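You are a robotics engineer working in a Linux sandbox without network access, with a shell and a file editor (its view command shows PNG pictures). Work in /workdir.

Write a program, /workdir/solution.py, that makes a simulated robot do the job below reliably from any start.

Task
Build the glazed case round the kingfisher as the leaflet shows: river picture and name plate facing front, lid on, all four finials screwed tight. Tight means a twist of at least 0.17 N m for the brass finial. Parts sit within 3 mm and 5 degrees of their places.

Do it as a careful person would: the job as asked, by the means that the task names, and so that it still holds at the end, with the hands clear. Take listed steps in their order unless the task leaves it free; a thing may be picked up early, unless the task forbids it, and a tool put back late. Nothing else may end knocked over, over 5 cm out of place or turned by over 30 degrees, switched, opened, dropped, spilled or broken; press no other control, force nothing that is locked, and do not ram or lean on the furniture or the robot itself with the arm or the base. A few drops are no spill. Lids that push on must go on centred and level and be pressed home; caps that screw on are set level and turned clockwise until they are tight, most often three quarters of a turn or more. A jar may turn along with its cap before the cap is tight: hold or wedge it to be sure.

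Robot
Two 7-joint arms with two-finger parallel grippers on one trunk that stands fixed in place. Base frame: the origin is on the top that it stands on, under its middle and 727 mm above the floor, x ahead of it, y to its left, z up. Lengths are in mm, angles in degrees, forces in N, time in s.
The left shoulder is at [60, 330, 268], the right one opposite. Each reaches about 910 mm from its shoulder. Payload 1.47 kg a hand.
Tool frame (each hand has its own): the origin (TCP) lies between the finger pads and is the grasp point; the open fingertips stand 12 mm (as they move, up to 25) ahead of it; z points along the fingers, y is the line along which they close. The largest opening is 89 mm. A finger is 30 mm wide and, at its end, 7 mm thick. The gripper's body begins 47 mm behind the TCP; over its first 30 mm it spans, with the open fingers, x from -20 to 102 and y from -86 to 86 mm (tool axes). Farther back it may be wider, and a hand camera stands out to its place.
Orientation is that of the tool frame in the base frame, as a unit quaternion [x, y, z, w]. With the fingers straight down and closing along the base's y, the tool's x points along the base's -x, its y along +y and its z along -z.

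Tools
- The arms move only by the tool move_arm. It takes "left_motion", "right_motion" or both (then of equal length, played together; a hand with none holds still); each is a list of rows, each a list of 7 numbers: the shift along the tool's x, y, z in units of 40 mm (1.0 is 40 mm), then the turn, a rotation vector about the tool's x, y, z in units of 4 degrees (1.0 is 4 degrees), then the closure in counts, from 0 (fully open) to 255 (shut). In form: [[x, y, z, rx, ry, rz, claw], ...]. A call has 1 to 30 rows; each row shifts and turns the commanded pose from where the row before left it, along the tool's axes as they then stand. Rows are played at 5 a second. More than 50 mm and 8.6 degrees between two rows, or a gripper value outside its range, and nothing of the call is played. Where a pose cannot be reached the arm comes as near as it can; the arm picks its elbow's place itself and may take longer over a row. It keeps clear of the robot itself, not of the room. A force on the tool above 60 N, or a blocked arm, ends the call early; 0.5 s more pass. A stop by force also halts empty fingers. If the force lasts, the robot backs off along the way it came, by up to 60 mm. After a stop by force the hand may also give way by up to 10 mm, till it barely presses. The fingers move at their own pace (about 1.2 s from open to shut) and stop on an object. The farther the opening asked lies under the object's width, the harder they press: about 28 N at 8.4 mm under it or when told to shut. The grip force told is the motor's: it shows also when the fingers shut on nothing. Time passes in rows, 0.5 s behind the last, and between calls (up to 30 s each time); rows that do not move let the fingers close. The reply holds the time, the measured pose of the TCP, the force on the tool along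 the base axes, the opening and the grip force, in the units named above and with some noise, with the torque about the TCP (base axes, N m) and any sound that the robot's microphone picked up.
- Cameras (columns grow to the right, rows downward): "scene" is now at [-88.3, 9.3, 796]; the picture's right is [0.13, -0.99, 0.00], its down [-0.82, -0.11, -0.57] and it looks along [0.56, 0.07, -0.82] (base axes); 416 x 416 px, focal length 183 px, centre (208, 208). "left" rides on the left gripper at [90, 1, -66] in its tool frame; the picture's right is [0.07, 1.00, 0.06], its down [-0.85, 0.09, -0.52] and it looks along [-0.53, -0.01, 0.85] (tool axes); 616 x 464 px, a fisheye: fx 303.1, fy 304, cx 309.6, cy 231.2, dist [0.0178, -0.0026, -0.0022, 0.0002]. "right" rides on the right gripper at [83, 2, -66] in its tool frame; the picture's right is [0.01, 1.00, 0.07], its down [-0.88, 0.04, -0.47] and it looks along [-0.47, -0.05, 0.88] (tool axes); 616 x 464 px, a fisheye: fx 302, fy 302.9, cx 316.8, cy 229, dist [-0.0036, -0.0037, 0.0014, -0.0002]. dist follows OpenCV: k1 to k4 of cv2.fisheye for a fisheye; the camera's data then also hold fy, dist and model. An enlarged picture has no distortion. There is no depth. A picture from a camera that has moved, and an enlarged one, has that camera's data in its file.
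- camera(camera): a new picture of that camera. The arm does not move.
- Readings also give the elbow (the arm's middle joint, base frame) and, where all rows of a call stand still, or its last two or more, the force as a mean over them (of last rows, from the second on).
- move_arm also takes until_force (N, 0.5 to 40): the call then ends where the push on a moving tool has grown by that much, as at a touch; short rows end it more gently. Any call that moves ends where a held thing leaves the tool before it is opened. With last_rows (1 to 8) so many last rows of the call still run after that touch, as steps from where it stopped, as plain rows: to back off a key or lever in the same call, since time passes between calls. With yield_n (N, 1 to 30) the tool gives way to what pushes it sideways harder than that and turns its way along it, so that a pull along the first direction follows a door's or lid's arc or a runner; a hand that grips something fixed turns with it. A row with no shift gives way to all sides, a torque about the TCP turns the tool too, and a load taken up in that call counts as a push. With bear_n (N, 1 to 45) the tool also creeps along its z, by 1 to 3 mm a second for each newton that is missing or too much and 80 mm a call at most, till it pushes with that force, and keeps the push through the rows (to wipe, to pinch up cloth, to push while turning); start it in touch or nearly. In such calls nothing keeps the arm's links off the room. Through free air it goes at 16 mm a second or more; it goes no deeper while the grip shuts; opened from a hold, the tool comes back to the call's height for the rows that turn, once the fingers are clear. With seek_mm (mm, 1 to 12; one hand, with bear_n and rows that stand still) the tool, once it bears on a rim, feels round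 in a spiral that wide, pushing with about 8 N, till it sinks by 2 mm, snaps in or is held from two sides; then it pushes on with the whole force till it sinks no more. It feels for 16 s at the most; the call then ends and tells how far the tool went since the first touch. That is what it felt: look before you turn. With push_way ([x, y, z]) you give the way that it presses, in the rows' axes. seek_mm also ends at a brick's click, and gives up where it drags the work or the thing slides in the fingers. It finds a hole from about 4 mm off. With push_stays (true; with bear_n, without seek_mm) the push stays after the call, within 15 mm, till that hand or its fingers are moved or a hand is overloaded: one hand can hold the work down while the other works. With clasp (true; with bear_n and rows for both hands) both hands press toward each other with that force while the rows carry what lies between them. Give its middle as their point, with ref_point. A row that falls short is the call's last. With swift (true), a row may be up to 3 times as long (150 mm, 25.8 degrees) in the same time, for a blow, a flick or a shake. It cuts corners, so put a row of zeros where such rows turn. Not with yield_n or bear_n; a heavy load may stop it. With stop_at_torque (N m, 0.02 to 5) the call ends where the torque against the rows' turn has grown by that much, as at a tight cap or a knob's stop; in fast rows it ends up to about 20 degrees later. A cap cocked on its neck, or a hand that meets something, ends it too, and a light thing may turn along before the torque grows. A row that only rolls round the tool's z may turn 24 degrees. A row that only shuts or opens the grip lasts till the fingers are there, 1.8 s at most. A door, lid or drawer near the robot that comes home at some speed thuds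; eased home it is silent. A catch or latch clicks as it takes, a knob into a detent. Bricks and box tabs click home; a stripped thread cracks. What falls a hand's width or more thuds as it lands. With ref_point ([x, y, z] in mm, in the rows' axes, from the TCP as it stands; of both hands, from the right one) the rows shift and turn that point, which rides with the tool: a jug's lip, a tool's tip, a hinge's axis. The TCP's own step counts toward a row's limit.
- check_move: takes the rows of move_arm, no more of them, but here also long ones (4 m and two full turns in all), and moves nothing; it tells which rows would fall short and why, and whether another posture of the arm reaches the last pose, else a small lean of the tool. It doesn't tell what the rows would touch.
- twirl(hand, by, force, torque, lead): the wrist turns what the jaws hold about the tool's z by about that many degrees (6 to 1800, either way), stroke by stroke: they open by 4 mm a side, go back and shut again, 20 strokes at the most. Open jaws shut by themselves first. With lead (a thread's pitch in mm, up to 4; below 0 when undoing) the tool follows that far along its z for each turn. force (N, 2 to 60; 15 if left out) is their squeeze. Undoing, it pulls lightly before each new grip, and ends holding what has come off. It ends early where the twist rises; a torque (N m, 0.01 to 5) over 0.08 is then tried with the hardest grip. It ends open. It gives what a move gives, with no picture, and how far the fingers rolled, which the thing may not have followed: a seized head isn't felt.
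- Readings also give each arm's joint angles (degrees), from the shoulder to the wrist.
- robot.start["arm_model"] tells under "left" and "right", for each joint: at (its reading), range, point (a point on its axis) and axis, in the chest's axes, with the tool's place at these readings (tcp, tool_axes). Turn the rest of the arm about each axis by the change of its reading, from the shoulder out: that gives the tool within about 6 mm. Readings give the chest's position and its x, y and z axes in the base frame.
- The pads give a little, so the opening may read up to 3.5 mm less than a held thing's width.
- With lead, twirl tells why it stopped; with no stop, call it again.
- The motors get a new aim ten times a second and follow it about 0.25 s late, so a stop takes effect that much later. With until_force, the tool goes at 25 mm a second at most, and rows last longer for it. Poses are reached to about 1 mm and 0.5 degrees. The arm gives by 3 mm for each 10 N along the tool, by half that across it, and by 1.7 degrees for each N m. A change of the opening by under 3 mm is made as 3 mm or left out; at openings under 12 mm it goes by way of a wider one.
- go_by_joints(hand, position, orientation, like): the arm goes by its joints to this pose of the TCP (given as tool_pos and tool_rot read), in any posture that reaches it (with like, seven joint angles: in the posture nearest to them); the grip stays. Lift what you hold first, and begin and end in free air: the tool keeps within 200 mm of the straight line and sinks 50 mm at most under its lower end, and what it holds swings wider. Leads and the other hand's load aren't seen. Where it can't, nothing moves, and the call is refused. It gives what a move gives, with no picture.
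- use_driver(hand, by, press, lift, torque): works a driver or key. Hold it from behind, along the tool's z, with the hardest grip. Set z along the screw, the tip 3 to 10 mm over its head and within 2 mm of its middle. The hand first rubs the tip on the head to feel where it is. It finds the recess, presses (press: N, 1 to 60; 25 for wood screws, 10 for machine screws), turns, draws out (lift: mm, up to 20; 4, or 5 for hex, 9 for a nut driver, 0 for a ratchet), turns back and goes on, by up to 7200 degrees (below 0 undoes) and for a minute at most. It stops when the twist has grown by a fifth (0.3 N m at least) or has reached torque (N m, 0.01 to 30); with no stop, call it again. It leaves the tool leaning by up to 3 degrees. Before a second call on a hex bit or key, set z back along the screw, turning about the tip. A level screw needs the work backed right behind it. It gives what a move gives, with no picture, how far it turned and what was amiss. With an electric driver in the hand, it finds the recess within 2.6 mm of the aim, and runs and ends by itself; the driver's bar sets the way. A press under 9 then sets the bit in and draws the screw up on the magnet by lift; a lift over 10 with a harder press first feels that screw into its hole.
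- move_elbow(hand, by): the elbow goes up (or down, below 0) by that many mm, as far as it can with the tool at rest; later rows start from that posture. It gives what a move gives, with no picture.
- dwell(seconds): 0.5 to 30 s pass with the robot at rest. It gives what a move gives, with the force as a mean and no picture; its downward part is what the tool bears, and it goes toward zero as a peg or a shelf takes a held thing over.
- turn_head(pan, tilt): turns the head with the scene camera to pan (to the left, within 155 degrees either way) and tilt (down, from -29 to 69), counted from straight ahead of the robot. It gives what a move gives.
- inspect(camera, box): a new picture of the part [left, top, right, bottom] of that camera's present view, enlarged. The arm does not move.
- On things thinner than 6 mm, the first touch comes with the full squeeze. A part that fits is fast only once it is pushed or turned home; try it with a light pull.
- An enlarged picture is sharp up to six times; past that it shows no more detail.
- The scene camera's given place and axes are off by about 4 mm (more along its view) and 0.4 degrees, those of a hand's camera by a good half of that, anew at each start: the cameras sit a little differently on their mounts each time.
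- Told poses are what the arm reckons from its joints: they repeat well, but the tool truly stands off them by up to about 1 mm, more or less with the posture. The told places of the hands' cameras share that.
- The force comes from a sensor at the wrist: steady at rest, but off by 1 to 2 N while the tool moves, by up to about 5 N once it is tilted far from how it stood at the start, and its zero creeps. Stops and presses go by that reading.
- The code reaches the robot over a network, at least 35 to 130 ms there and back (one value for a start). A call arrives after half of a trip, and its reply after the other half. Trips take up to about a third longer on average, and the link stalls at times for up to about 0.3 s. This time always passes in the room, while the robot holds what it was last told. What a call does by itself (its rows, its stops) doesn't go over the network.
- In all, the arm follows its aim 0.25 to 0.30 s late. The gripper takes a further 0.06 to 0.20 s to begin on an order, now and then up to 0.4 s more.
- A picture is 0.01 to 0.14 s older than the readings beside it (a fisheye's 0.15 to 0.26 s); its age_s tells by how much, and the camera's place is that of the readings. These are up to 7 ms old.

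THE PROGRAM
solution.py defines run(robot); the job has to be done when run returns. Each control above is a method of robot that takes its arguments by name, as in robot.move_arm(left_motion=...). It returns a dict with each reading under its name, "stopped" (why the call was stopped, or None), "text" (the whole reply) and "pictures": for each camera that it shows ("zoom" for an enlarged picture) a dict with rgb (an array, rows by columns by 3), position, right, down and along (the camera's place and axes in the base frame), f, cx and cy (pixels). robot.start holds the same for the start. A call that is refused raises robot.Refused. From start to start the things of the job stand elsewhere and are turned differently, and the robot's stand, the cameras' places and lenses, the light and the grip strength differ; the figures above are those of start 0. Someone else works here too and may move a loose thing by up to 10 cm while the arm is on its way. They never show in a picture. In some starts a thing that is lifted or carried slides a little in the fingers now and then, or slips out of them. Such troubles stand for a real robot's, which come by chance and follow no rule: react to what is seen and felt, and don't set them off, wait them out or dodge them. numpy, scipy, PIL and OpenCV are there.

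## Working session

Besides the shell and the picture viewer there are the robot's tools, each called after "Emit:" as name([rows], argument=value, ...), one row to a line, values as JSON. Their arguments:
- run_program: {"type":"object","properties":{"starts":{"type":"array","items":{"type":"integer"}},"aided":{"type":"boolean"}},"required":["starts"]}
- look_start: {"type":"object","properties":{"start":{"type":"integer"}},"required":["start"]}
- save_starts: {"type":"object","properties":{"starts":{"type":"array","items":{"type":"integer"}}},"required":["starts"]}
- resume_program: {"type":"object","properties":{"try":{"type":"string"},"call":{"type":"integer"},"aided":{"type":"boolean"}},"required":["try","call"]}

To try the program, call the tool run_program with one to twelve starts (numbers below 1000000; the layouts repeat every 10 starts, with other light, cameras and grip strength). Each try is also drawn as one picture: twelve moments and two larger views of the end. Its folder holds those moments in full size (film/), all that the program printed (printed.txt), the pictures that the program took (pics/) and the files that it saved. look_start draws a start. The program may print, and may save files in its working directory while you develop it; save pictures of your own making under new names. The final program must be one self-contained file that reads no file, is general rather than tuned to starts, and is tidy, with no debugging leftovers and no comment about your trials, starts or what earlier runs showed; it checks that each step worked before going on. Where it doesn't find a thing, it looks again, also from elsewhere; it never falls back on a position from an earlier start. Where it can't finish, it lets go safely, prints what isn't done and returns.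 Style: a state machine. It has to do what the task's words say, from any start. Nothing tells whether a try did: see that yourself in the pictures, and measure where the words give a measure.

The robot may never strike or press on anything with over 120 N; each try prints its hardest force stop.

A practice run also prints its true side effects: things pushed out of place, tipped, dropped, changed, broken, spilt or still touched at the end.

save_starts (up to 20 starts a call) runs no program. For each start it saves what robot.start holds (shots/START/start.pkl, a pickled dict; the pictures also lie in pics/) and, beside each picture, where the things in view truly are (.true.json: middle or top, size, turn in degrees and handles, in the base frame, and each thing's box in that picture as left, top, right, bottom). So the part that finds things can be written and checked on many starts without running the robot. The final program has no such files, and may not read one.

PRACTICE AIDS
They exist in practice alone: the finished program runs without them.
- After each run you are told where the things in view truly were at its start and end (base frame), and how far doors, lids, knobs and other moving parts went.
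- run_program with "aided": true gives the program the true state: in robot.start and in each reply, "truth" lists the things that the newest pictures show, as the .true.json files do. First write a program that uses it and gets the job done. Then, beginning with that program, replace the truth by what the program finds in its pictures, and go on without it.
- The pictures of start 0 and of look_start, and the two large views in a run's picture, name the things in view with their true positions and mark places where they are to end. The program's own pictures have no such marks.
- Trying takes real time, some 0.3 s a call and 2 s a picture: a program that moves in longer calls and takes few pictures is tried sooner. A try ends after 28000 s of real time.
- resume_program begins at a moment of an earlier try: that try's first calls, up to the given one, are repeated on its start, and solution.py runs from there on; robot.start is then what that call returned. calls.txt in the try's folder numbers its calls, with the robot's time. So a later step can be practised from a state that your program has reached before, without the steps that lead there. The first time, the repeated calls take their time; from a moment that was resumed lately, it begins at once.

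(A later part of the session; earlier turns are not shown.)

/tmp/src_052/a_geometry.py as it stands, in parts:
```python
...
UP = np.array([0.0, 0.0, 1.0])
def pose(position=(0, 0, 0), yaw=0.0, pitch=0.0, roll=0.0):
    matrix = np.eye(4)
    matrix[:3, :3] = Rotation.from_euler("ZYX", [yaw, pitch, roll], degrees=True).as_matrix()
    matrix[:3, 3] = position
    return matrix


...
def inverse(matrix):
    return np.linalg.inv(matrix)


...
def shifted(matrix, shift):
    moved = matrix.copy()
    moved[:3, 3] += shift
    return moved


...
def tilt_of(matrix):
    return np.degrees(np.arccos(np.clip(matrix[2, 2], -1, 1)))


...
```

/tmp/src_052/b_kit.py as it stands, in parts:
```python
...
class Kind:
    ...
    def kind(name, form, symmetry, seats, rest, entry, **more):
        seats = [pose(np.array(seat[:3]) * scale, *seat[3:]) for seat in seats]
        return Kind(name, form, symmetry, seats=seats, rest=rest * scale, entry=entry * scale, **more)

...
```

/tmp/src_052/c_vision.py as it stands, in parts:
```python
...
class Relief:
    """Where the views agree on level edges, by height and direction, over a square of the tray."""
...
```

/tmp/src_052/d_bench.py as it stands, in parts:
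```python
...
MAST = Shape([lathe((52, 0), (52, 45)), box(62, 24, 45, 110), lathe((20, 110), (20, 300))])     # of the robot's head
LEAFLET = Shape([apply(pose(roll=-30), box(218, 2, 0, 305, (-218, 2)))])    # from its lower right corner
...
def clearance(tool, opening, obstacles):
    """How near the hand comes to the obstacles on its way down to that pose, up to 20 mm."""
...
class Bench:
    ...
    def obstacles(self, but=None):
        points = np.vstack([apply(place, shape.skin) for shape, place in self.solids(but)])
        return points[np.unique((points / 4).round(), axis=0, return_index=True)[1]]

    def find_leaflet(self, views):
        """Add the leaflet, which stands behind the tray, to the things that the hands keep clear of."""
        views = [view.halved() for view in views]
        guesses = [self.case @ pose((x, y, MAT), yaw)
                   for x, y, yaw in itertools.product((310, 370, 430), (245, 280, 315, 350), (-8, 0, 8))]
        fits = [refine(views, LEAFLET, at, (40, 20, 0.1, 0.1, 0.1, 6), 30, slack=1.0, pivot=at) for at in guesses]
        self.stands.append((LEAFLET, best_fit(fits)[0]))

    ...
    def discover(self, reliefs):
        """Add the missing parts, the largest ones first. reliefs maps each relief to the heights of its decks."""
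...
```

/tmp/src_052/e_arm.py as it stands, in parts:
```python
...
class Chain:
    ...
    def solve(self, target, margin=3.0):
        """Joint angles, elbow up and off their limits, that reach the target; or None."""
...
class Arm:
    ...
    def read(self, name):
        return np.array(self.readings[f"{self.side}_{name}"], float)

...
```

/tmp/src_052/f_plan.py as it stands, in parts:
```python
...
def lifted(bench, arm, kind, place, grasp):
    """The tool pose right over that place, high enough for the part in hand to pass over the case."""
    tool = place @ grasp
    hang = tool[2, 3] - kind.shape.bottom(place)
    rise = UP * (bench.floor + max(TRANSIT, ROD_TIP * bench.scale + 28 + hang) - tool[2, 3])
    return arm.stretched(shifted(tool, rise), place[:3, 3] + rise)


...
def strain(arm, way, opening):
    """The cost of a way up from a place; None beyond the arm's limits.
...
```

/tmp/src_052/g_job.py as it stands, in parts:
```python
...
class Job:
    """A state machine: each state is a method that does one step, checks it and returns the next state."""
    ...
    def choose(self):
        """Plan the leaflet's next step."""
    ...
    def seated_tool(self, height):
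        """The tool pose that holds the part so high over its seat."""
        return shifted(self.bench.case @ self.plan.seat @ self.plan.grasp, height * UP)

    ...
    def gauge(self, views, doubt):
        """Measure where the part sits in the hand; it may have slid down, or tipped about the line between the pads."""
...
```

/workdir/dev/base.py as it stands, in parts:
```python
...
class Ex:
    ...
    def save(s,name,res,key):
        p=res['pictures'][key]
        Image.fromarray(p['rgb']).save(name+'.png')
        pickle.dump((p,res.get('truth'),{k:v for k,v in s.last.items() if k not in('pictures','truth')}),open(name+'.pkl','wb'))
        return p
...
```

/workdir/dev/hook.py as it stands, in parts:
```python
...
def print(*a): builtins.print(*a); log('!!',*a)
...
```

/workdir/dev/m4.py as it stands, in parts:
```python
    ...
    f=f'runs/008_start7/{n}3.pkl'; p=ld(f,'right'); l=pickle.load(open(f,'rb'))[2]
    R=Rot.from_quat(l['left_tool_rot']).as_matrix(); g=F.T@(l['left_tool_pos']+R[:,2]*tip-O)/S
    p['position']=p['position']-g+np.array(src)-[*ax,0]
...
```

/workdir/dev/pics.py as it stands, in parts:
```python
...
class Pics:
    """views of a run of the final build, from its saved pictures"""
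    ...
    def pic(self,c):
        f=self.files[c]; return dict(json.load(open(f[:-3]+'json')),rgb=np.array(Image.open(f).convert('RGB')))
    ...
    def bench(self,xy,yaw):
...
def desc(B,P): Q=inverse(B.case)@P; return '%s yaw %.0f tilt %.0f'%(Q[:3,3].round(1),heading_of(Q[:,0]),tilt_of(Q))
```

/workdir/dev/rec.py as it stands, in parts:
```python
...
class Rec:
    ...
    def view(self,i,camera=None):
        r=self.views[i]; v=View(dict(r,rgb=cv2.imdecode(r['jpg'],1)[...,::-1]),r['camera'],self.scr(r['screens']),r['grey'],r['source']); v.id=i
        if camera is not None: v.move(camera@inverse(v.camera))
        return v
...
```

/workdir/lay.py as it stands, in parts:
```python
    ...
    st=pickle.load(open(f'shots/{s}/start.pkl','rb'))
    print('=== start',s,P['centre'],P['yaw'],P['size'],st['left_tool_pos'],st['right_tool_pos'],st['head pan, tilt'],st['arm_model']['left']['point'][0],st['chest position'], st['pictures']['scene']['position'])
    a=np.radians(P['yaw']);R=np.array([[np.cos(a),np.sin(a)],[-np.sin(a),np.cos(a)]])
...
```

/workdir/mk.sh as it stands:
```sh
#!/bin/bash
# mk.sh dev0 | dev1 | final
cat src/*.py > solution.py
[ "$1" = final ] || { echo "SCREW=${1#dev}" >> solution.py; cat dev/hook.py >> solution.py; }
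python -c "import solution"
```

```bash
cd /workdir && cat src/b_kit.py; cat dev/hook.py; ls dev
```

```text
# ---------------------------------------------------------------------------------- the kit
# Sizes are those of a kit of scale 1. The case's frame lies on the tray under the middle of the
# sand; its front, with the slot for the name plate, is toward -y.

RODS = [(85, 52), (85, -52), (-85, -52), (-85, 52)]
WOOD, SAND, PILLAR_TOP, LID_TOP, ROD_TIP = 37.4, 38.0, 168.4, 175.6, 185.6
ROUND = 10          # the step in which turns of a round part are tried
USUAL_SCALE = 0.95
FINGERTIP = 24.5    # ahead of the TCP
PITCH = 1.0         # of the rods' thread
TIGHT = 0.21        # N m
LOW_DECK = 13.5     # the height of the holders, and of the lid as it is laid out
MAT = -7.0          # the height of the table round the tray
UPRIGHT = 10        # the most that a part leans that has not fallen


@dataclass(eq=False)
class Kind:
    """A sort of part. Its origin is the middle of the face that it is seated on."""
    name: str
    shape: Shape
    symmetry: int                   # the smallest turn about z that leaves it the same
    tints: dict                     # the colours of its body or its faces, as View.tints tells them
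    rest: float = 0.0               # its origin's height over the tray, as laid out
    stand: Shape = None             # the holder that it is laid out on
    seats: list = ()                # its places, in the case's frame
    entry: float = 0.0              # how high over its seat it first meets the case
    thread: float = 0.0             # how much of that way is made by screwing
    grasps: list = ()               # pairs of a tool pose in its own frame and the width between the fingers
    wobble: tuple = (0.5, 4, 0.5)   # how far it may turn in the fingers, about the tool's axes
    swivel: float = 0.0             # how far the hand comes to lean on it, about its y, if it tips in the fingers
    slack: float = 0.2              # how far the true thing may differ from its shape
    falls: list = ()                # the tilts, and turns about its own z, at which it lies after a fall
    waists: list = ()               # where it is held then: a frame, the width, and the turn from one way to the next
    second_grasps: list = ()        # more grasps for the hand that takes it over
    sheet: bool = False             # whether it is a thin rectangle, which may come to rest in any way
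    reversible: bool = False        # whether it is the same upside down
    lettered: bool = False          # whether there is writing on its front
    peg: tuple = None               # the colour of its peg, if its outline hardly tells which way up it lies

    @property
    def flat(self):
        return self.shape.high[1] < 4

    @property
    def sided(self):
        return "back" in self.tints

    def lean(self, grasp):
        """The most that the fingers lean in that grasp, whether or not the part tips between them."""
        return max(180 - tilt_of(pose(pitch=turn) @ grasp) for turn in (0, self.swivel))

    def turned(self, yaw, pitch):
        """A turn about its middle."""
        return pose(self.shape.middle, yaw, pitch) @ pose(-self.shape.middle)

    def postures(self, decks):
        """Its poses over a point of the tray: as laid out, and as it may lie after a fall on decks of such heights."""
        yield pose(UP * self.rest)
        for deck, (tilt, spin) in itertools.product(decks, self.falls):
            lying = pose(roll=tilt) @ pose(yaw=spin) @ pose(-self.shape.middle)
            yield shifted(lying, UP * (deck - self.shape.bottom(lying)))


def plinth_shape(scale):
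    rods = [lathe((3, 33), (3, ROD_TIP - 1.6), (2, ROD_TIP), at=rod, sides=16) for rod in RODS]
    holes = [lathe((3.4, 30), (3.4, SAND), at=(-42, -12)), lathe((4.4, 30), (4.4, SAND), at=(54, 22)),
             box(6.9, 6.9, 30, SAND, (12, 0)), box(28.9, 3.3, 30, WOOD, (0, -77.1))]
    holes += [box(11.9, 11.9, 33, WOOD, rod) for rod in RODS]
    return Shape([box(108, 80, 8, WOOD, (0, -8)), box(71, 45, WOOD - 0.1, SAND)] + rods, holes, scale=scale)


def part_kinds(scale):
    """The parts, in the leaflet's order."""

    def shape(*solids, **more):
        return Shape(solids, scale=scale, **more)

    def kind(name, form, symmetry, seats, rest, entry, **more):
        seats = [pose(np.array(seat[:3]) * scale, *seat[3:]) for seat in seats]
        return Kind(name, form, symmetry, seats=seats, rest=rest * scale, entry=entry * scale, **more)

    def waists(width, turn, *heights, pitch=0):
        return [(pose(height * scale * UP, pitch=pitch), width * scale, turn) for height in heights]

    def grasps(width, height, most=24, spins=(0,), offsets=(0,)):
        """With the fingertips at that height of the part; fingers that lean, up to most, rock on their corners."""
        return [(fingers_down((x * scale, 0, height * scale + abs(lean) / 10), spin, lean)
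                 @ pose((6 * np.sign(lean), 0, -FINGERTIP)), width * scale)
                for lean in sorted(range(-most, most + 1, 12), key=abs) for spin in spins for x in offsets]

    def pane(name, half, seats, **paint):
        form = shape(box(half, 1.5, 0, 128.8), cuts=[box(half - 1.8, 1.5, 0, 127)], clear=not paint)
        spins = (0, 180) if paint else (0,)
        return kind(name, form, 360 if paint else 180, seats, rest=5.2, entry=PILLAR_TOP - WOOD,
                    tints=paint or dict(top=(-0.18, -0.05)), sheet=True, reversible=not paint,
                    stand=shape(box(35, 14, 0, 23)), grasps=grasps(3, 99, 24, spins),
                    waists=waists(2 * half, 180, *range(4, 125, 12)),
                    second_grasps=grasps(3, 99, 24, spins, (-36, 36) if paint else ()))

    plate = shape(np.r_[box(28.1, 2.5, 2.1, 29), box(26.1, 1.3, 0, 2.1)])
    pebble = shape(lathe((14, 0), (17.3, 3), (17.8, 8), (16.5, 14), (11, 19.5), (3, 21.8)),
                   lathe((1.7, -9), (3, -4), (3, 0), sides=12), cuts=[lathe((0.6, 21), (0.6, 21.8), sides=16)])
    reed = shape(lathe((7.1, 0), (7.4, 3), (7.4, 18.5), (6, 22)), lathe((2.2, -9), (4, -4), (4, 0), sides=12),
                 blurs=[lathe((5.5, 22), (5.5, 91), sides=8)])
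    beak = np.r_[apply(pose((-29, 0.9, 96.6), pitch=80), lathe((4.4, 0), sides=12)), [(-56, 0.9, 93.1)]]
    peg = np.r_[box(5.4, 4, -11, 0), box(4, 5.4, -11, 0), box(3.5, 3.5, -14, 0)]
    bird = shape(lathe((13.3, 0), (10.5, 29.5)), peg, egg((-16.1, 0.9, 97.2), (15.2, 13.2, 13.6)), beak,
                 blurs=[np.r_[egg((0, 0, 57), (19, 16, 42), -22), egg((16, 0, 42), (12, 17, 30), -20)]])
    groove = [box(2.1, 2.1, 0, 131, (8.9, 0)), box(2.1, 3.5, 134.995, 135, (8.9, 0))]
    grooves = [apply(pose(yaw=90 * k), cut) for k in range(4) for cut in groove]
    pillar = shape(np.r_[box(11, 11, 1, 134), box(10, 10, 0, 135)], cuts=[lathe((3.8, 0), (3.8, 135))] + grooves)
    lid = shape(box(100, 67, 0, 6.7), lathe((11.9, 16.5), (11.9, 27.5), (9, 31), (0, 33)),
                cuts=[box(70, 41, 0, 6.7)] + [lathe((4, 0), (4, 6.7), at=rod) for rod in RODS])
    finial = shape(lathe((7.1, 0), (7.1, 3.6)), lathe((12.4, 3.6), (12.4, 12.6), sides=36),
                   lathe((7.8, 12.6), (4.6, 16.1), sides=16), lathe((4.6, 16.1), (6.5, 19.6), (0, 30.6), sides=16),
                   cuts=[lathe((3.2, 0), (3.2, 3))])
    return [
        kind("name plate", plate, 360, [(0, -77.1, 29.2)], rest=5, entry=8.2,
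             tints=dict(top=(0, 0), back=(0.1, -0.05)), lettered=True, stand=shape(box(36, 11, 0, 12)),
             grasps=grasps(5, 15, 12, (0, 180), (0, 12, -12)) + grasps(56.2, 13, 36, (90, -90)), wobble=(1, 2, 1.5),
             falls=[(tilt, 0) for tilt in range(0, 91, 30)], waists=waists(56.2, 180, 14.5, 6, -2, 23, 31)),
        kind("pebble", pebble, ROUND, [(-42, -12, SAND)], rest=14, entry=9,
             tints=dict(body=(0, 0)), peg=(0.15, -0.28), slack=0.7, stand=shape(box(12, 12, 0, 14)),
             grasps=grasps(35.5, 2.5), wobble=(1.5, 2, 0.1),
             falls=[(36, 0), (140, 0), (180, 0)], waists=waists(35.5, ROUND, 9, 3) + waists(5.6, ROUND, -6.5)),
        kind("reed tuft", reed, ROUND, [(54, 22, SAND)], rest=14, entry=9,
             tints=dict(body=(-0.15, -0.5)), stand=shape(box(12, 12, 0, 14)), grasps=grasps(14.8, 22),
             falls=[(tilt, 0) for tilt in range(30, 91, 20)], waists=waists(14.8, ROUND, *range(-6, 80, 12)),
             second_grasps=grasps(14.8, 48, 12) + grasps(14.8, 72, 12)),
        kind("kingfisher", bird, 360, [(12, 0, SAND)], rest=17.6, entry=14,
             tints=dict(body=(-0.55, 0.2)), slack=0.4, stand=shape(box(20, 20, 0, 17.6)),
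             grasps=grasps(32.3, 45, 12, (0, 180), (-1,)), wobble=(2.5, 4, 3), swivel=30,
             falls=[(88, spin) for spin in (-30, 0, 30, 150, 180, 210, 270)] + [(72, -45), (72, 225)],
             waists=waists(11.5, 90, -17) + waists(26.6, ROUND, -2) + waists(35.5, ROUND, 57, pitch=-25)),
        kind("pillar", pillar, 90, [(*rod, 33.4) for rod in RODS], rest=0, entry=ROD_TIP - 33.4,
             tints=dict(body=(0.23, -0.08)), reversible=True, stand=shape(box(2, 2, 0, 23)), grasps=grasps(22, 100),
             falls=[(tilt, 0) for tilt in range(0, 91, 10)], waists=waists(22, 90, *range(7, 130, 20))),
        pane("backdrop", 77.3, [(0, 52, WOOD)], front=(-0.2, 0.17), back=(0.12, -0.2), top=(0.08, -0.13)),
        pane("wide pane", 77.3, [(0, -52, WOOD)]),
        pane("narrow pane", 44.3, [(85, 0, WOOD, 90), (-85, 0, WOOD, 90)]),
        kind("lid", lid, 180, [(0, 0, PILLAR_TOP)], rest=8.4, entry=ROD_TIP - PILLAR_TOP,
             tints={}, stand=shape(*[box(5, 40, 0, 8, (x, 0)) for x in (-50, 50)]),
             grasps=grasps(23.8, 14, spins=range(0, 180, 15)), wobble=(1, 3, 2), falls=[(0, 0), (12, 0), (12, 90)]),
        kind("finial", finial, ROUND, [(*rod, LID_TOP) for rod in RODS], rest=0, entry=ROD_TIP - LID_TOP, thread=5.3,
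             tints=dict(body=(0.18, -0.5)), slack=0.3, grasps=grasps(25.5, 2.7), wobble=(0.5, 1.5, 0.1),
             falls=[(0, 0), (124, 0)], waists=waists(25.5, ROUND, 8, 0, -3), second_grasps=grasps(13, 16, 0)),
    ]



# ======== development harness
import pickle,time,traceback,builtins
np.set_printoptions(precision=1,suppress=True,linewidth=200)
class H: job=None; views=[]; fits=[]; t0=time.time(); calls=0; state=''; f=None; snaps=[]; truth={}
def log(*a):
    builtins.print(*a,file=H.f,flush=True)
def print(*a): builtins.print(*a); log('!!',*a)
def sname(sh):
    b=H.job.bench
    if sh is MAST: return 'mast'
    if sh is LEAFLET: return 'leaflet'
    if b:
        if sh is b.plinth: return 'plinth'
        for k in b.kinds:
            if sh is k.shape: return k.name
            if sh is k.stand: return 'stand '+k.name
    return getattr(sh,'hand',None)
_hs=hand_shape
def hand_shape(o):
    s=_hs(o); s.hand=o; return s
_call=Arm.call
def call(self,control,**kw):
    H.calls+=1
    try: r=_call(self,control,**kw)
    finally:
        if control in('move_arm','twirl') or (control=='go_by_joints' and self.readings.get('stopped')):
            b=H.job.bench; T=self.tool; p=T[:3,3] if b is None else apply(inverse(b.case),T[:3,3])
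            t=self.readings['text']; extra=' | '.join(l for l in t.split('\n') if l.startswith(('stopped','fingers rolled','sound','heard','note','twirl')))
            log('    #%d %s %s P'%(H.calls,self.side[0],control[:4]),p,'F',self.read('ft_force'),'w',self.width,self.read('joint angles')[[0,1,2,6]].round() if H.state=='screw' else '',kw.get('until_force',''),extra.replace('the force on the tool changed by as much as was asked; the commanded pose now lies on the row\'s line, as far along as the tool got','touch')[:260])
        pr=self.readings.get('hardest press of base, trunk or arm so far')
        if pr!=getattr(H,'press',None): H.press=pr; print('PRESS',pr,'call',H.calls,self.side,control,H.state,self.read('joint angles'),self.other.read('joint angles'))
        T=self.readings.get('truth')
        for t in (T['things'] if isinstance(T,dict) else T) or []:
            k=(t['name'],tuple(np.round(t['centre'])),t.get('tilt'))
            if k not in H.truth: H.truth[k]=(H.calls,t)
    return r
Arm.call=call
_look=Arm.look
_vi=View.__init__
def vi(self,picture,*a): H.pic=picture; _vi(self,picture,*a)
View.__init__=vi
def look(self,*a,**k):
    v=_look(self,*a,**k); p=H.pic; v.id=len(H.views)
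    H.views.append(dict(jpg=cv2.imencode('.jpg',np.clip(np.round(p['rgb']),0,255).astype(np.uint8)[...,::-1],[1,96,cv2.IMWRITE_JPEG_SAMPLING_FACTOR,cv2.IMWRITE_JPEG_SAMPLING_FACTOR_444])[1],f=p['f'],cx=p['cx'],cy=p['cy'],camera=v.camera,grey=v.grey,source=v.source,screens=[(sname(s),P) for s,P in v.screens],call=H.calls,state=H.state,truth=self.readings.get('truth')))
    return v
Arm.look=look
_refine=refine
def refine(views,shape,place,spread,reach,screens=(),slack=.2,pivot=None):
    Q,q=_refine(views,shape,place,spread,reach,screens,slack,pivot); n=sname(shape)
    if H.mute: return Q,q
    return note(views,shape,place,spread,reach,screens,slack,pivot,Q,q)
H.mute=False
_gauge=Job.gauge
def gauge(self,views,doubt):
    p=self.plan; k=p.part.kind; P=p.part.place; H.mute=True
    try: _gauge(self,views,doubt)
    finally:
        H.mute=False; S=self.bench.solids(p.part)
        note(views,k.shape,P,np.array([4*doubt,.8,4*doubt,*k.wobble])*(1,1,1,1,doubt,1),10*doubt,S,k.slack,p.arm.tool@pose(15*UP),p.part.place,_refine(views,k.shape,p.part.place,[.001]*6,1.9,S,k.slack)[1])
Job.gauge=gauge
def note(views,shape,place,spread,reach,screens,slack,pivot,Q,q):
    n=sname(shape)
    if n and H.state not in('survey','search','find_plinth'):
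        H.fits.append(dict(views=[(v.id,v.camera) for v in views],name=n,place=place,spread=spread,reach=reach,screens=[(sname(s),P) for s,P in screens],slack=slack,pivot=pivot,Q=Q,q=q,state=H.state))
        F=pose(apply(place,shape.middle),heading_of(H.job.bench.case[:,0])) if pivot is None else pivot; D=inverse(F)@Q@inverse(place)@F
        log('  fit%d %s v%s q %.2f'%(len(H.fits)-1,n,[v.id for v in views],q),D[:3,3],turn_between(pose(),D))
    return Q,q
def wrap(name):
    f=getattr(Job,name)
    def g(self):
        H.state=name; p=self.plan
        log('%s %s #%d t %.0f real %.0f'%(name.upper(),p.part.kind.name if p and name!='choose' else '',H.calls,self.readings['time'],time.time()-H.t0))
        if self.bench and name in('choose','recover','screw','insert'):
            b=self.bench; H.snaps.append(dict(state=name,call=H.calls,case=b.case,scale=b.scale,trays=b.trays,parts=[(q.kind.name,q.place,q.seat) for q in b.parts],stands=[(sname(s),P) for s,P in b.stands],
                arms=[(a.bias,a.correction,a.grey,a.aim,a.opening) for a in self.arms],plan=p and p.part in b.parts and (p.arm.side,b.parts.index(p.part),p.grasp,p.width,p.home,p.seat)))
        if name=='screw' and not SCREW: p.seat=shifted(p.seat,UP*p.part.kind.thread*.999); p.part.kind.seats[[length((s-p.seat)[:2,3])<1 for s in p.part.kind.seats].index(True)]=p.seat; return self.release
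        r=f(self); p=self.plan
        if name=='find_plinth' and self.bench: log('  scale %.4f'%self.bench.scale,self.bench.case[:3,3],[a.bias for a in self.arms],[np.round(a.grey,2).tolist() for a in self.arms])
        if name in('survey','search'): log('  ',[(q.kind.name[:3],*np.round(apply(inverse(self.bench.case),q.place[:3,3])).astype(int).tolist(),round(tilt_of(q.place))) for q in self.bench.loose()])
        if name=='choose' and r==self.approach and p.aside is not None: log('  plan',p.arm.side,p.part.kind.name,'lean 999 room 0 0 ASIDE')
        elif name=='choose' and r==self.approach: log('  plan',p.arm.side,p.part.kind.name,'lean %.0f'%(180-tilt_of(p.grasp)),'room %.1f %.1f'%tuple(max(0,clearance(P@q.grasp,q.opening,self.bench.obstacles(p.part))) for P,q in((p.home,p),(self.bench.case@(p.relay or p).seat,p.relay or p))),(p.relay or p).seat[:3,3],'RELAY' if p.relay else '')
        if r in(self.release,self.screw) and name!='screw': log('  height %.1f'%self.height())
        return r
    g.__name__=name; setattr(Job,name,g)
for n in 'wake find_plinth survey search choose approach pick lift lay_aside present hand_over carry align insert press screw release verify finish recover give_up'.split(): wrap(n)
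def run(robot):
    H.f=open('log.txt','w'); H.views=[];H.fits=[];H.snaps=[];H.truth={};H.calls=0;H.t0=time.time()
    try:
        H.job=Job(robot); H.job.run()
    except Exception: print(traceback.format_exc()[-900:])
    finally:
        pickle.dump(dict(views=H.views,fits=H.fits,snaps=H.snaps,truth=list(H.truth.values()),scale=H.job.bench and H.job.bench.scale,start={k:v for k,v in robot.start.items()}),open('rec.pkl','wb'))
        print('sim %.0f real %.0f'%(H.job.readings['time'],time.time()-H.t0),'press',H.job.readings.get('hardest press of base, trunk or arm so far'))
arm.py
base.py
cal0.py
cal10.pkl
cal11.pkl
cal7.pkl
cases.py
data.py
e1.py
e2.py
e3.py
e4.py
e5.py
e6.py
e7.py
easel_corners.py
easel_look.py
easel_test.py
ed.py
find_test.py
finial_fit.py
gauge_stats.py
hook.py
ins_stats.py
joints_test.py
joints_test2.py
kin.py
leaflets.pkl
lib.py
m1.py
m2.py
m3.py
m4.py
m5.py
m6.py
m7.py
m8.py
meas.py
mem.py
moves.py
np_eval.py
pics.py
pinch_test.py
plan_short.py
plan_test.py
plane_stats.py
plate_test.py
plate_test2.py
rank.py
rec.py
rescue_test.py
seated_test.py
seq.sh
shapes.py
sheet_test.py
sum.py
t.py
t2.py
tune.py
tune_bird.py
unused.py
x_data.py
x_drop.py
x_hand.py
x_resume.py
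```

```bash
cd /workdir && cat dev/lib.py | head -40; cat mont.py; cat > /tmp/a192.py <<'E'
exec(open('dev/pics.py').read())
P=Pics('052_start192')
ims=[cv2.resize(P.pic(c)['rgb'],(500,500)) for c in (274,277,291,293,294)]
ims.append(np.zeros_like(ims[0]))
Image.fromarray(np.vstack([np.hstack(ims[:3]),np.hstack(ims[3:])])).save('/tmp/m192.png')
for c in (274,277,291,293,294):
    p=P.pic(c); print(c,p['position'],p['along'],p['f'])
E
python /tmp/a192.py
```

```text
import sys,pickle,glob,time,os
import numpy as np, cv2
from PIL import Image
np.set_printoptions(precision=2,suppress=True,linewidth=170)
for f in sorted(glob.glob('/workdir/src/[a-y]_*.py')): exec(compile(open(f).read(),f,'exec'))
def overlay(v,items,screens=(),crop=None,size=500):
    im=np.clip(v.image/WHITE*255,0,255).astype(np.uint8); P=[]
    for shape,place in items:
        t=Track(v,shape,place,1.5,screens)
        if len(t.points): P.append((t.pixels,t.normals,(t.weights*np.exp(-.5*(t.offsets/np.hypot(.2,.6/t.zoom)[:,None])**2)).max(1)))
    o=np.zeros(2);w=N=len(im)
    if crop and P:
        A=np.vstack([p[0] for p in P]); w=int(min(N,(A.max(0)-A.min(0)).max()*1.15+20)); o=np.clip((A.max(0)+A.min(0))/2-w/2,0,N-w).astype(int)
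    o=o.astype(int);k=size/w; im=cv2.resize(im[o[1]:o[1]+w,o[0]:o[0]+w],(size,size),interpolation=cv2.INTER_CUBIC if k>1 else cv2.INTER_AREA)
    for px,n,g in P:
        for p,q in zip(px,g): cv2.circle(im,tuple(int(round(c*16)) for c in (p-o+.5)*k-.5),12,(0,255,0) if q>.3 else (255,0,255),-1,cv2.LINE_AA,4)
    return im
def show(ims,cols,f='pics/m.png'):
    h=max(i.shape[0] for i in ims);w=max(i.shape[1] for i in ims); M=np.zeros((h*((len(ims)+cols-1)//cols),w*cols,3),np.uint8)
    for k,i in enumerate(ims): M[k//cols*h:k//cols*h+i.shape[0],k%cols*w:k%cols*w+i.shape[1]]=i
    Image.fromarray(M).save(f)
CAL=pickle.load(open('/workdir/dev/cal7.pkl','rb'))
def old(f,h,cal=True):
    """exploration picture as a View in design units, plinth frame, z=0 on the tray"""
    p,_,l=pickle.load(open(f,'rb')); x=CAL[h]
    T=np.eye(4);T[:3,:3]=Rotation.from_quat(l[h+'_tool_rot']).as_matrix();T[:3,3]=l[h+'_tool_pos']
    C=np.eye(4);C[:3,:3]=np.c_[p['right'],p['down'],p['along']];C[:3,3]=p['position']
    if not cal: return View(p,C)
    C[:3,:3]=Rotation.from_rotvec(T[:3,:3]@np.radians(x[3:6])).as_matrix()@C[:3,:3]; C[:3,3]+=T[:3,:3]@x[:3]
    K=inverse(pose(x[6:9],x[9])); C=K@C;T=K@T
    for M in(C,T): M[:3,3]=M[:3,3]/.928+UP*38
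    return View(p,C)
import sys,numpy as np
from PIL import Image
# mont.py out cols [rot] files
out=sys.argv[1];cols=int(sys.argv[2]);fs=sys.argv[3:]
rot=False
if fs[0]=='rot': rot=True;fs=fs[1:]
sc=1
if fs[0].startswith('x'): sc=float(fs[0][1:]);fs=fs[1:]
ims=[Image.open(f).convert('RGB') for f in fs]
if sc!=1: ims=[i.resize((int(i.width*sc),int(i.height*sc)),Image.LANCZOS) for i in ims]
w=max(i.width for i in ims);h=max(i.height for i in ims)
M=Image.new('RGB',(w*cols,h*((len(ims)+cols-1)//cols)))
for k,i in enumerate(ims): M.paste(i.rotate(180) if rot else i,(k%cols*w,k//cols*h))
M.save(out)
052_start192 133 133
274 [731.1, 165.8, 372.6] [-0.2096, -0.1898, -0.9592] 1495.4
277 [730.8, 165.3, 241.2] [-0.2096, -0.1896, -0.9592] 783.9
291 [573.3, 64.6, 372.1] [-0.209, -0.1979, -0.9577] 548.7
293 [648.6, -300.7, 309.6] [-0.3528, 0.9339, -0.0585] 612.8
294 [648.6, -300.7, 309.6] [-0.3528, 0.9339, -0.0585] 1268.4
```

View /tmp/m192.png

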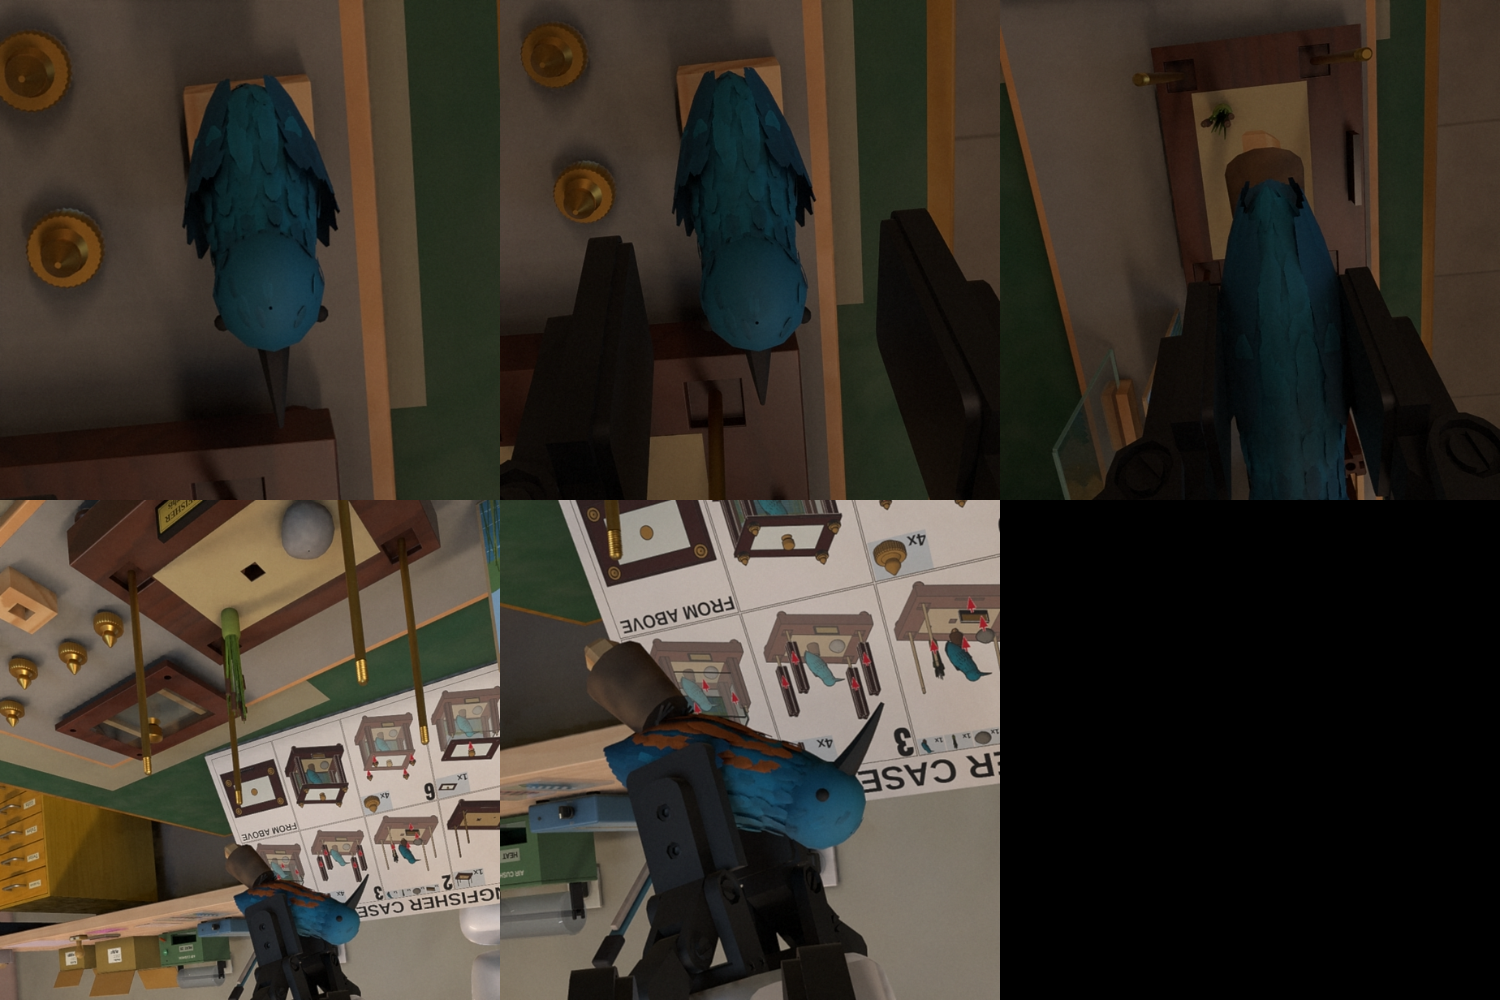

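```bash
cd /workdir && cat dev/plan_short.py; echo ------; cat dev/rec.py; echo ------; ls shots | tr '\n' ' '; ls runs/*/rec.pkl | wc -l; ls runs/*/rec.pkl | tail -n 30 | tr '\n' ' '; grep -h "fit.* kingfisher" runs/*/log.txt | awk '{print}' | sed 's/.*\] \[//; s/\]//' | awk '{a=$2<0?-$2:$2; if(a>10) printf "%s ", $2}'
```

```text
exec(open('dev/rec.py').read())
for n in runs(*sys.argv[1:]):
    R=Rec(n); k=next(k for k in range(len(R.snaps)) if len(R.snaps[k]['parts'])==17); J=R.job(k); B=J.bench; out=[]
    while True:
        try:
            if J.choose()!=J.approach: break
        except Setback as e: out.append('FAIL %s'%e); break
        p=J.plan; C=B.obstacles(p.part)
        out.append('%s%s%.0f/%.0f'%(p.arm.side[0],p.part.kind.name[:3],180-tilt_of(p.grasp),min(clearance(P@p.grasp,p.opening,C) for P in(p.home,B.case@p.seat))))
        p.part.seat=p.seat; p.part.place=B.case@p.seat
    print(n[-3:],*out,flush=True)
------
exec(open('dev/lib.py').read())
import re
class Rec:
    def __init__(self,name):
        self.dir=glob.glob(f'runs/{name}*')[0]; self.__dict__.update(pickle.load(open(glob.glob(f'runs/{name}*/rec.pkl')[0],'rb')))
        self.K={k.name:k for k in part_kinds(self.scale or .95)}; self.plinth=plinth_shape(self.scale or .95)
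    def shape(self,n): return hand_shape(n) if not isinstance(n,str) else MAST if n=='mast' else LEAFLET if n=='leaflet' else Shape([np.r_[box(240,100,-8,0,(200,335)),box(240,15,0,260,(200,440))]],clear=True) if n=='easel' else self.plinth if n=='plinth' else self.K[n[6:]].stand if n.startswith('stand') else self.K[n].shape
    def scr(self,S): return [(self.shape(n),P) for n,P in S]
    def view(self,i,camera=None):
        r=self.views[i]; v=View(dict(r,rgb=cv2.imdecode(r['jpg'],1)[...,::-1]),r['camera'],self.scr(r['screens']),r['grey'],r['source']); v.id=i
        if camera is not None: v.move(camera@inverse(v.camera))
        return v
    def args(self,i):
        f=self.fits[i]; return dict(views=[self.view(*a) for a in f['views']],shape=self.shape(f['name']),place=f['place'],spread=f['spread'],reach=f['reach'],screens=self.scr(f['screens']),slack=f['slack'],pivot=f['pivot'])
    def ov(self,i,crop=True,size=450,Q=None):
        a=self.args(i); return [overlay(v,[(a['shape'],self.fits[i]['Q'] if Q is None else Q)],a['screens'],crop,size) for v in a['views']]
    def job(self,k):
        S=self.snaps[k]; J=Job(type('R',(),dict(start=self.start))); B=J.bench=Bench(S['case'],S['scale']); B.kinds=list(self.K.values()); B.plinth=self.plinth; B.trays=S['trays']
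        B.parts=[Part(self.K[n],P,s) for n,P,s in S['parts']]; B.stands=self.scr(S['stands'])
        for a,x in zip(J.arms,S['arms']): a.bias,a.correction,a.grey,a.aim,a.opening=x
        if S['plan']: side,i,*m=S["plan"]; J.plan=Plan(J.arms[side=="right"],B.parts[i],*m)
        return J
NAMES={'kingfisher name plate':'name plate','river pebble':'pebble','reed tuft':'reed tuft','kingfisher':'kingfisher','grooved pillar':'pillar','painted backdrop':'backdrop','wide pane':'wide pane','narrow pane':'narrow pane','case lid':'lid','brass finial':'finial'}
def runs(*pats): return [os.path.basename(os.path.dirname(f)) for p in pats for f in sorted(glob.glob(f'runs/{p}*/rec.pkl'))]
def bench_of(R):
    t=[t for c,t in R.truth if t['name']=='case plinth'][0]
    m=re.search(r'scale \S+ \[(.*?)\]',open(R.dir+'/log.txt').read())
    return Bench(pose([float(x) for x in m[1].split()],t['yaw']),R.scale)
def things(R,ids):
    T={(t['name'],tuple(t['centre'])):t for i in ids for t in R.views[i]['truth'] or []}; out=[]
    for t in T.values():
        if t['name'] in NAMES and all(length(np.subtract(t['centre'],u['centre']))>6 for u in out): out.append(dict(t,kind=NAMES[t['name']]))
    return out
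def ids_of(R,state): return [i for i,v in enumerate(R.views) if v['state']==state]
------
0 1 10 11 12 13 15 16 17 175 178 179 18 181 19 2 3 5 6 7 8 9 83
runs/037_start102/rec.pkl runs/037_start112/rec.pkl runs/038_start122/rec.pkl runs/038_start126/rec.pkl runs/038_start130/rec.pkl runs/039_start131/rec.pkl runs/039_start132/rec.pkl runs/039_start138/rec.pkl runs/039_start139/rec.pkl runs/043_start141/rec.pkl runs/043_start142/rec.pkl runs/043_start143/rec.pkl runs/043_start145/rec.pkl runs/043_start146/rec.pkl runs/043_start149/rec.pkl runs/045_start148/rec.pkl runs/045_start150/rec.pkl runs/045_start151/rec.pkl runs/045_start155/rec.pkl runs/045_start157/rec.pkl runs/045_start159/rec.pkl runs/046_start156/rec.pkl runs/046_start157/rec.pkl runs/046_start161/rec.pkl runs/046_start162/rec.pkl runs/046_start163/rec.pkl runs/047_start165/rec.pkl runs/047_start168/rec.pkl runs/047_start171/rec.pkl runs/047_start172/rec.pkl 20.2 
```

```bash
cd /workdir && grep -h "fit.* kingfisher" runs/04*/log.txt | head -5; python - <<'E'
import re,glob
out=[]
for f in sorted(glob.glob('runs/*/log.txt')):
    st=''
    for l in open(f):
        if l[:1].isupper(): st=l.split()[0]
        if 'kingfisher' in l and l.startswith('  fit') and st=='ALIGN':
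            m=re.findall(r'\[([^\]]*)\]',l); r=[float(x) for x in m[-1].split()]
            if abs(r[1])>6: out.append((f[5:-8],r[1]))
print(out)
E
cat > /tmp/b192.py <<'E'
exec(open('dev/pics.py').read()); exec(open('dev/rec.py').read().split('\n',1)[1])
P=Pics('052_start192'); B=P.bench((535,-4),54); F=P.fines; print(F)
R=Rec('047_start172'); J=Job(type('R',(),dict(start=R.start))); J.bench=B
rel={}
for side,cs,tray in(('left',F[:4],B.trays[0]),('right',F[4:8],B.trays[2])):
    rel[Relief([P.view(c,side,True) for c in cs],tray,220)]=()
B.find_leaflet(next(iter(rel)).views); B.discover(rel); print(B.complete)
for k in range(4):
    J.choose(); p=J.plan; print(p.arm.side,p.part.kind.name,180-tilt_of(p.grasp))
    if k<3: p.part.seat=p.seat; p.part.place=B.case@p.seat
g0=p.grasp
V=[P.view(291,'left',width=32),P.view(293,'right'),P.view(294,'right')]
tool=lifted(B,p.arm,p.part.kind,B.case@p.seat,p.grasp); print(desc(B,tool), desc(B,V[0].camera@inverse(P.mount['left'])))
J.readings['left_tool_pos']=tool[:3,3]; J.readings['left_tool_rot']=Rotation.from_matrix(tool[:3,:3]).as_quat()
p.part.place=tool@inverse(p.grasp); J.gauge(V,1.0); print(desc(B,p.part.place), 'lean',180-tilt_of(p.grasp))
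S=dict(case=B.case,scale=B.scale,trays=B.trays,parts=[(q.kind.name,q.place,q.seat) for q in B.parts],
 stands=[('mast' if s is MAST else 'leaflet' if s is LEAFLET else 'stand '+next(k.name for k in B.kinds if k.stand is s),Q) for s,Q in B.stands],arms=[],
 plan=(p.arm.side,B.parts.index(p.part),p.grasp,p.width,p.home,p.seat),g0=g0,tool=tool)
pickle.dump(S,open('/tmp/s192.pkl','wb'))
C=B.obstacles(but=p.part)
print('seat',clearance(J.seated_tool(0),p.width,C),p.arm.chain.solve(J.seated_tool(0)))
for yaw in (0,90,-90,180):
    H=p.home@pose(yaw=yaw); t=H@p.grasp; way=t,shifted(t,60*UP),lifted(B,p.arm,p.part.kind,H,p.grasp)
    print(yaw,clearance(t,p.opening,C),strain(p.arm,way,p.opening),[p.arm.chain.solve(w) for w in way[::2]])
E
time python /tmp/b192.py
```

```text
  fit42 kingfisher v[55] q 0.91 [-0.3  0.6 -0. ] [ 0.  -0.   0.2]
  fit43 kingfisher v[56] q 0.93 [-1.  -0.1 -0. ] [0.  0.  0.2]
  fit47 kingfisher v[57, 58, 59] q 0.68 [1.  0.3 0.7] [-0.1  0.3  0.2]
  fit50 kingfisher v[60, 61, 62] q 0.72 [-0.6  0.2 -0.5] [-0.2 -0.1 -1.1]
  fit54 kingfisher v[63, 64, 65] q 0.79 [-0.4 -0.1 -0.6] [ 0.3 -0.2  0.3]
[('029_start109', 20.2), ('047_start169', 8.9)]
052_start192 133 133
[54, 66, 78, 90, 103, 115, 127, 139]
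True
right name plate 0.0
left pebble 23.99999999999997
left reed tuft 23.99999999999997
left kingfisher 12.000000000000028
[ 11.   0. 290.] yaw 0 tilt 168 [  9.   16.8 281.7] yaw -11 tilt 165
[ 46.8  -0.1 231.2] yaw -1 tilt 43 lean 31.415797217918254
seat -7.179300269982001 [21.82 33.01  0.   94.78 34.17 64.63 57.21]
0 20.0 None [None, array([10.  , 45.97, -7.15, 44.19, 34.62, 95.33, 57.06])]
90 20.0 1.270011112092912 [array([ 20.04,  32.08,   0.  , 108.45,  39.4 ,  12.09, 127.  ]), array([ 16.71,  14.43,   0.  ,  99.65,  15.48,  37.29, 150.42])]
-90 20.0 None [None, None]
180 -5.734881520986903 0.765454768428547 [array([ 29.34,  46.02,   0.  ,  77.9 , -37.35,  59.08, -76.55]), array([ 30.97,  37.86,   0.  ,  58.98, -31.75,  82.39, -91.37])]
real	0m47.144s
user	0m47.273s
sys	0m0.612s
```

```bash
cd /workdir && grep -c "arm on something" runs/*/log.txt runs/*/printed.txt | grep -v ':0' | tr '\n' ' '; echo; cat runs/*/printed.txt runs/*/log.txt | grep -o "refused.*" | sed 's/[0-9]\+/N/g' | cut -c1-330 | sort | uniq -c | sort -rn | head -12; cat dev/x_resume.py; cat mkdrop.sh; cat dev/x_drop.py | head -60
```

```text
runs/029_start112/log.txt:7 runs/039_start133/log.txt:1 runs/043_start147/log.txt:2 runs/043_start149/log.txt:13 runs/044_start149/log.txt:3 runs/004_start1/printed.txt:2 runs/029_start112/printed.txt:3 runs/043_start147/printed.txt:1 runs/043_start149/printed.txt:6 runs/044_start149/printed.txt:3 runs/052_start192/printed.txt:11 
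     20 refused: it found no way there; nothing moved

def run(robot):
    H.f=open('log.txt','w'); H.views=[];H.fits=[];H.snaps=[];H.truth={};H.calls=0;H.t0=time.time()
    R=pickle.load(open('/workdir/runs/%s/rec.pkl'%TRY,'rb')); S=[s for s in R['snaps'] if s['call']==CALL][-1]
    robot.start.update({k:v for k,v in R['start'].items() if k not in robot.start or k=='pictures'})
    J=H.job=Job(robot); B=J.bench=Bench(S['case'],S['scale']); B.trays=S['trays']; K={k.name:k for k in B.kinds}; J.surveys=1
    for a in J.arms:
        T=pose(R['start'][a.side+'_tool_pos']); T[:3,:3]=Rotation.from_quat(R['start'][a.side+'_tool_rot']).as_matrix(); a.mount=inverse(T)@camera_pose(R['start']['pictures'][a.side])
    B.parts=[Part(K[n],P,s) for n,P,s in S['parts']]; B.stands=[(MAST if n=='mast' else LEAFLET if n=='leaflet' else K[n[6:]].stand,P) for n,P in S['stands']]
    for a,x in zip(J.arms,S['arms']): a.bias,a.correction,a.grey,a.aim,a.opening=x
    if S['plan']: side,i,*m=S["plan"]; J.plan=Plan(J.arms[side=="right"],B.parts[i],*m)
    del R; wake=J.wake
    def first():
        J.wake=wake; PRE(J); return getattr(J,S['state'])
    J.wake=first
    try: J.run()
    except Exception: print(traceback.format_exc()[-900:])
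    print('sim %.0f real %.0f'%(J.readings['time'],time.time()-H.t0),'press',J.readings.get('hardest press of base, trunk or arm so far'))
#!/bin/bash
./mk.sh $1; echo "DROPLIST='$2'.split(',')" >> solution.py; cat dev/x_drop.py >> solution.py; python -c "import solution"

# ---- deliberate drops
DROPS=collections.Counter(DROPLIST); Job.SETBACKS=3
_carry=Job.carry; _give=Job.give_up
def carry(J):
    p=J.plan; a=p.arm; k=p.part.kind
    rng=np.random.default_rng(int(abs(a.aim[0,3])*1000))
    if DROPS[k.name]>0 and (len(J.bench.free_seats(k))<=DROPS[k.name] or rng.random()<.4):
        DROPS[k.name]-=1; T=lifted(J.bench,a,k,J.bench.case@p.seat,p.grasp); u=rng.uniform(.25,1.15)
        a.rise(a.aim[2,3]+min(u,1)*(T[2,3]-a.aim[2,3]))
        if u>1: a.glide(shifted(a.aim,(T-a.aim)[:3,3]*(u-1)*2.4))
        a.grip(p.width+5); a.call('dwell',seconds=1.5); raise Setback('DROP %s %.2f #%d'%(k.name,u,H.calls))
    return _carry(J)
def give_up(J):
    b=J.bench; k=next(k for k in b.kinds if b.free_seats(k)); r=_give(J)
    if k.name in('pillar','lid'): return r
    k.seats.pop([s is b.free_seats(k)[0] for s in k.seats].index(True)); J.setbacks.clear(); J.plan=None; DROPS[k.name]=0
    for a in J.arms: a.grip(40)
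    return J.choose
Bench.missing=lambda s,k: max(0,len(k.seats)-sum(p.kind is k for p in s.parts))
Job.carry=carry; Job.give_up=give_up
```

```bash
cd /workdir && for r in 029_start112 043_start147 043_start149 044_start149; do echo == $r; grep -h "arm on something\|PRESS" runs/$r/printed.txt | cut -c1-170 | head -5; done; grep -h "found no way" runs/*/printed.txt | cut -d: -f1 | sort | uniq -c; grep -l "found no way" runs/*/printed.txt | tr '\n' ' '
```

```text
== 029_start112
lift: stopped in row 3 (left hand): the arm was blocked (upper arm on something outside); the commanded pose is now the measured one
recover: stopped in row 3 (left hand): the arm was blocked (upper arm on something outside); the commanded pose is now the measured one
recover: stopped in row 3 (left hand): the arm was blocked (upper arm on something outside); the commanded pose is now the measured one
== 043_start147
PRESS 51 N call 1029 left move_arm screw [ 147.2  -70.   -70.7  122.7  -63.    94.6 -175.5] [111.8 -33.5   2.8 140.7 -50.1  90.5 -68.3]
screw: stopped in row 13 (left hand): the arm was blocked (upper arm on something outside); the commanded pose is now the measured one
== 043_start149
PRESS 37 N call 844 left move_arm screw [ -24.7   58.9   86.5   90.   -58.9   86.4 -175.5] [ 75.7 -35.7   1.6 143.7 -57.   61.  -88.2]
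screw: stopped in row 8 (left hand): the arm was blocked (upper arm on something outside); the commanded pose is now the measured one
recover: stopped in row 3 (left hand): the arm was blocked (upper arm on something outside); the commanded pose is now the measured one
recover: stopped in row 3 (left hand): the arm was blocked (upper arm on something outside); the commanded pose is now the measured one
PRESS 42 N call 847 left move_arm recover [ -23.4   60.8   94.    84.1  -61.5   95.7 -175.4] [ 75.7 -35.7   1.7 143.7 -57.   60.9 -88.3]
== 044_start149
PRESS 37 N call 1 left move_elbow  [ -24.6   58.8   86.4   89.8  -58.8   86.5 -175.5] [ 75.7 -35.7   1.7 143.7 -57.   60.9 -88.2]
PRESS 68 N call 4 left move_elbow wake [ -20.7   62.1   99.3   79.   -64.2  102.4 -175.3] [ 75.7 -35.7   1.7 143.7 -57.   60.9 -88.2]
wake: stopped in row 4 (left hand): the arm was blocked (upper arm on something outside); the commanded pose is now the measured one
wake: stopped in row 2 (left hand): the arm was blocked (upper arm on something outside); the commanded pose is now the measured one
wake: stopped in row 1 (left hand): the arm was blocked (upper arm on something outside); the commanded pose is now the measured one
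      1 0.6 it found no way there; nothing moved
      1 0.7 it found no way there; nothing moved
      1 0.8 it found no way there; nothing moved
      1 0.9 it found no way there; nothing moved
      1 1 it found no way there; nothing moved
      1 REFUSED right [ 330 -230  400] False [ -15.   19.    0.  147.  -97. -123.   16.] it found no way there; nothing moved
      1 REFUSED right [678. -64. 121.] False [16. 66.  0. 34. 18. 97. 48.] it found no way there; nothing moved
      2 approach
      6 carry
      1 direct it found no way there; nothing moved
      1 middle it found no way there; nothing moved
      1 present
      1 recover
      1 then it found no way there; nothing moved
runs/005_start0/printed.txt runs/012_start32/printed.txt runs/016_start32/printed.txt runs/017_start32/printed.txt runs/023_start46/printed.txt runs/026_start61/printed.txt runs/038_start123/printed.txt runs/039_start133/printed.txt 
```

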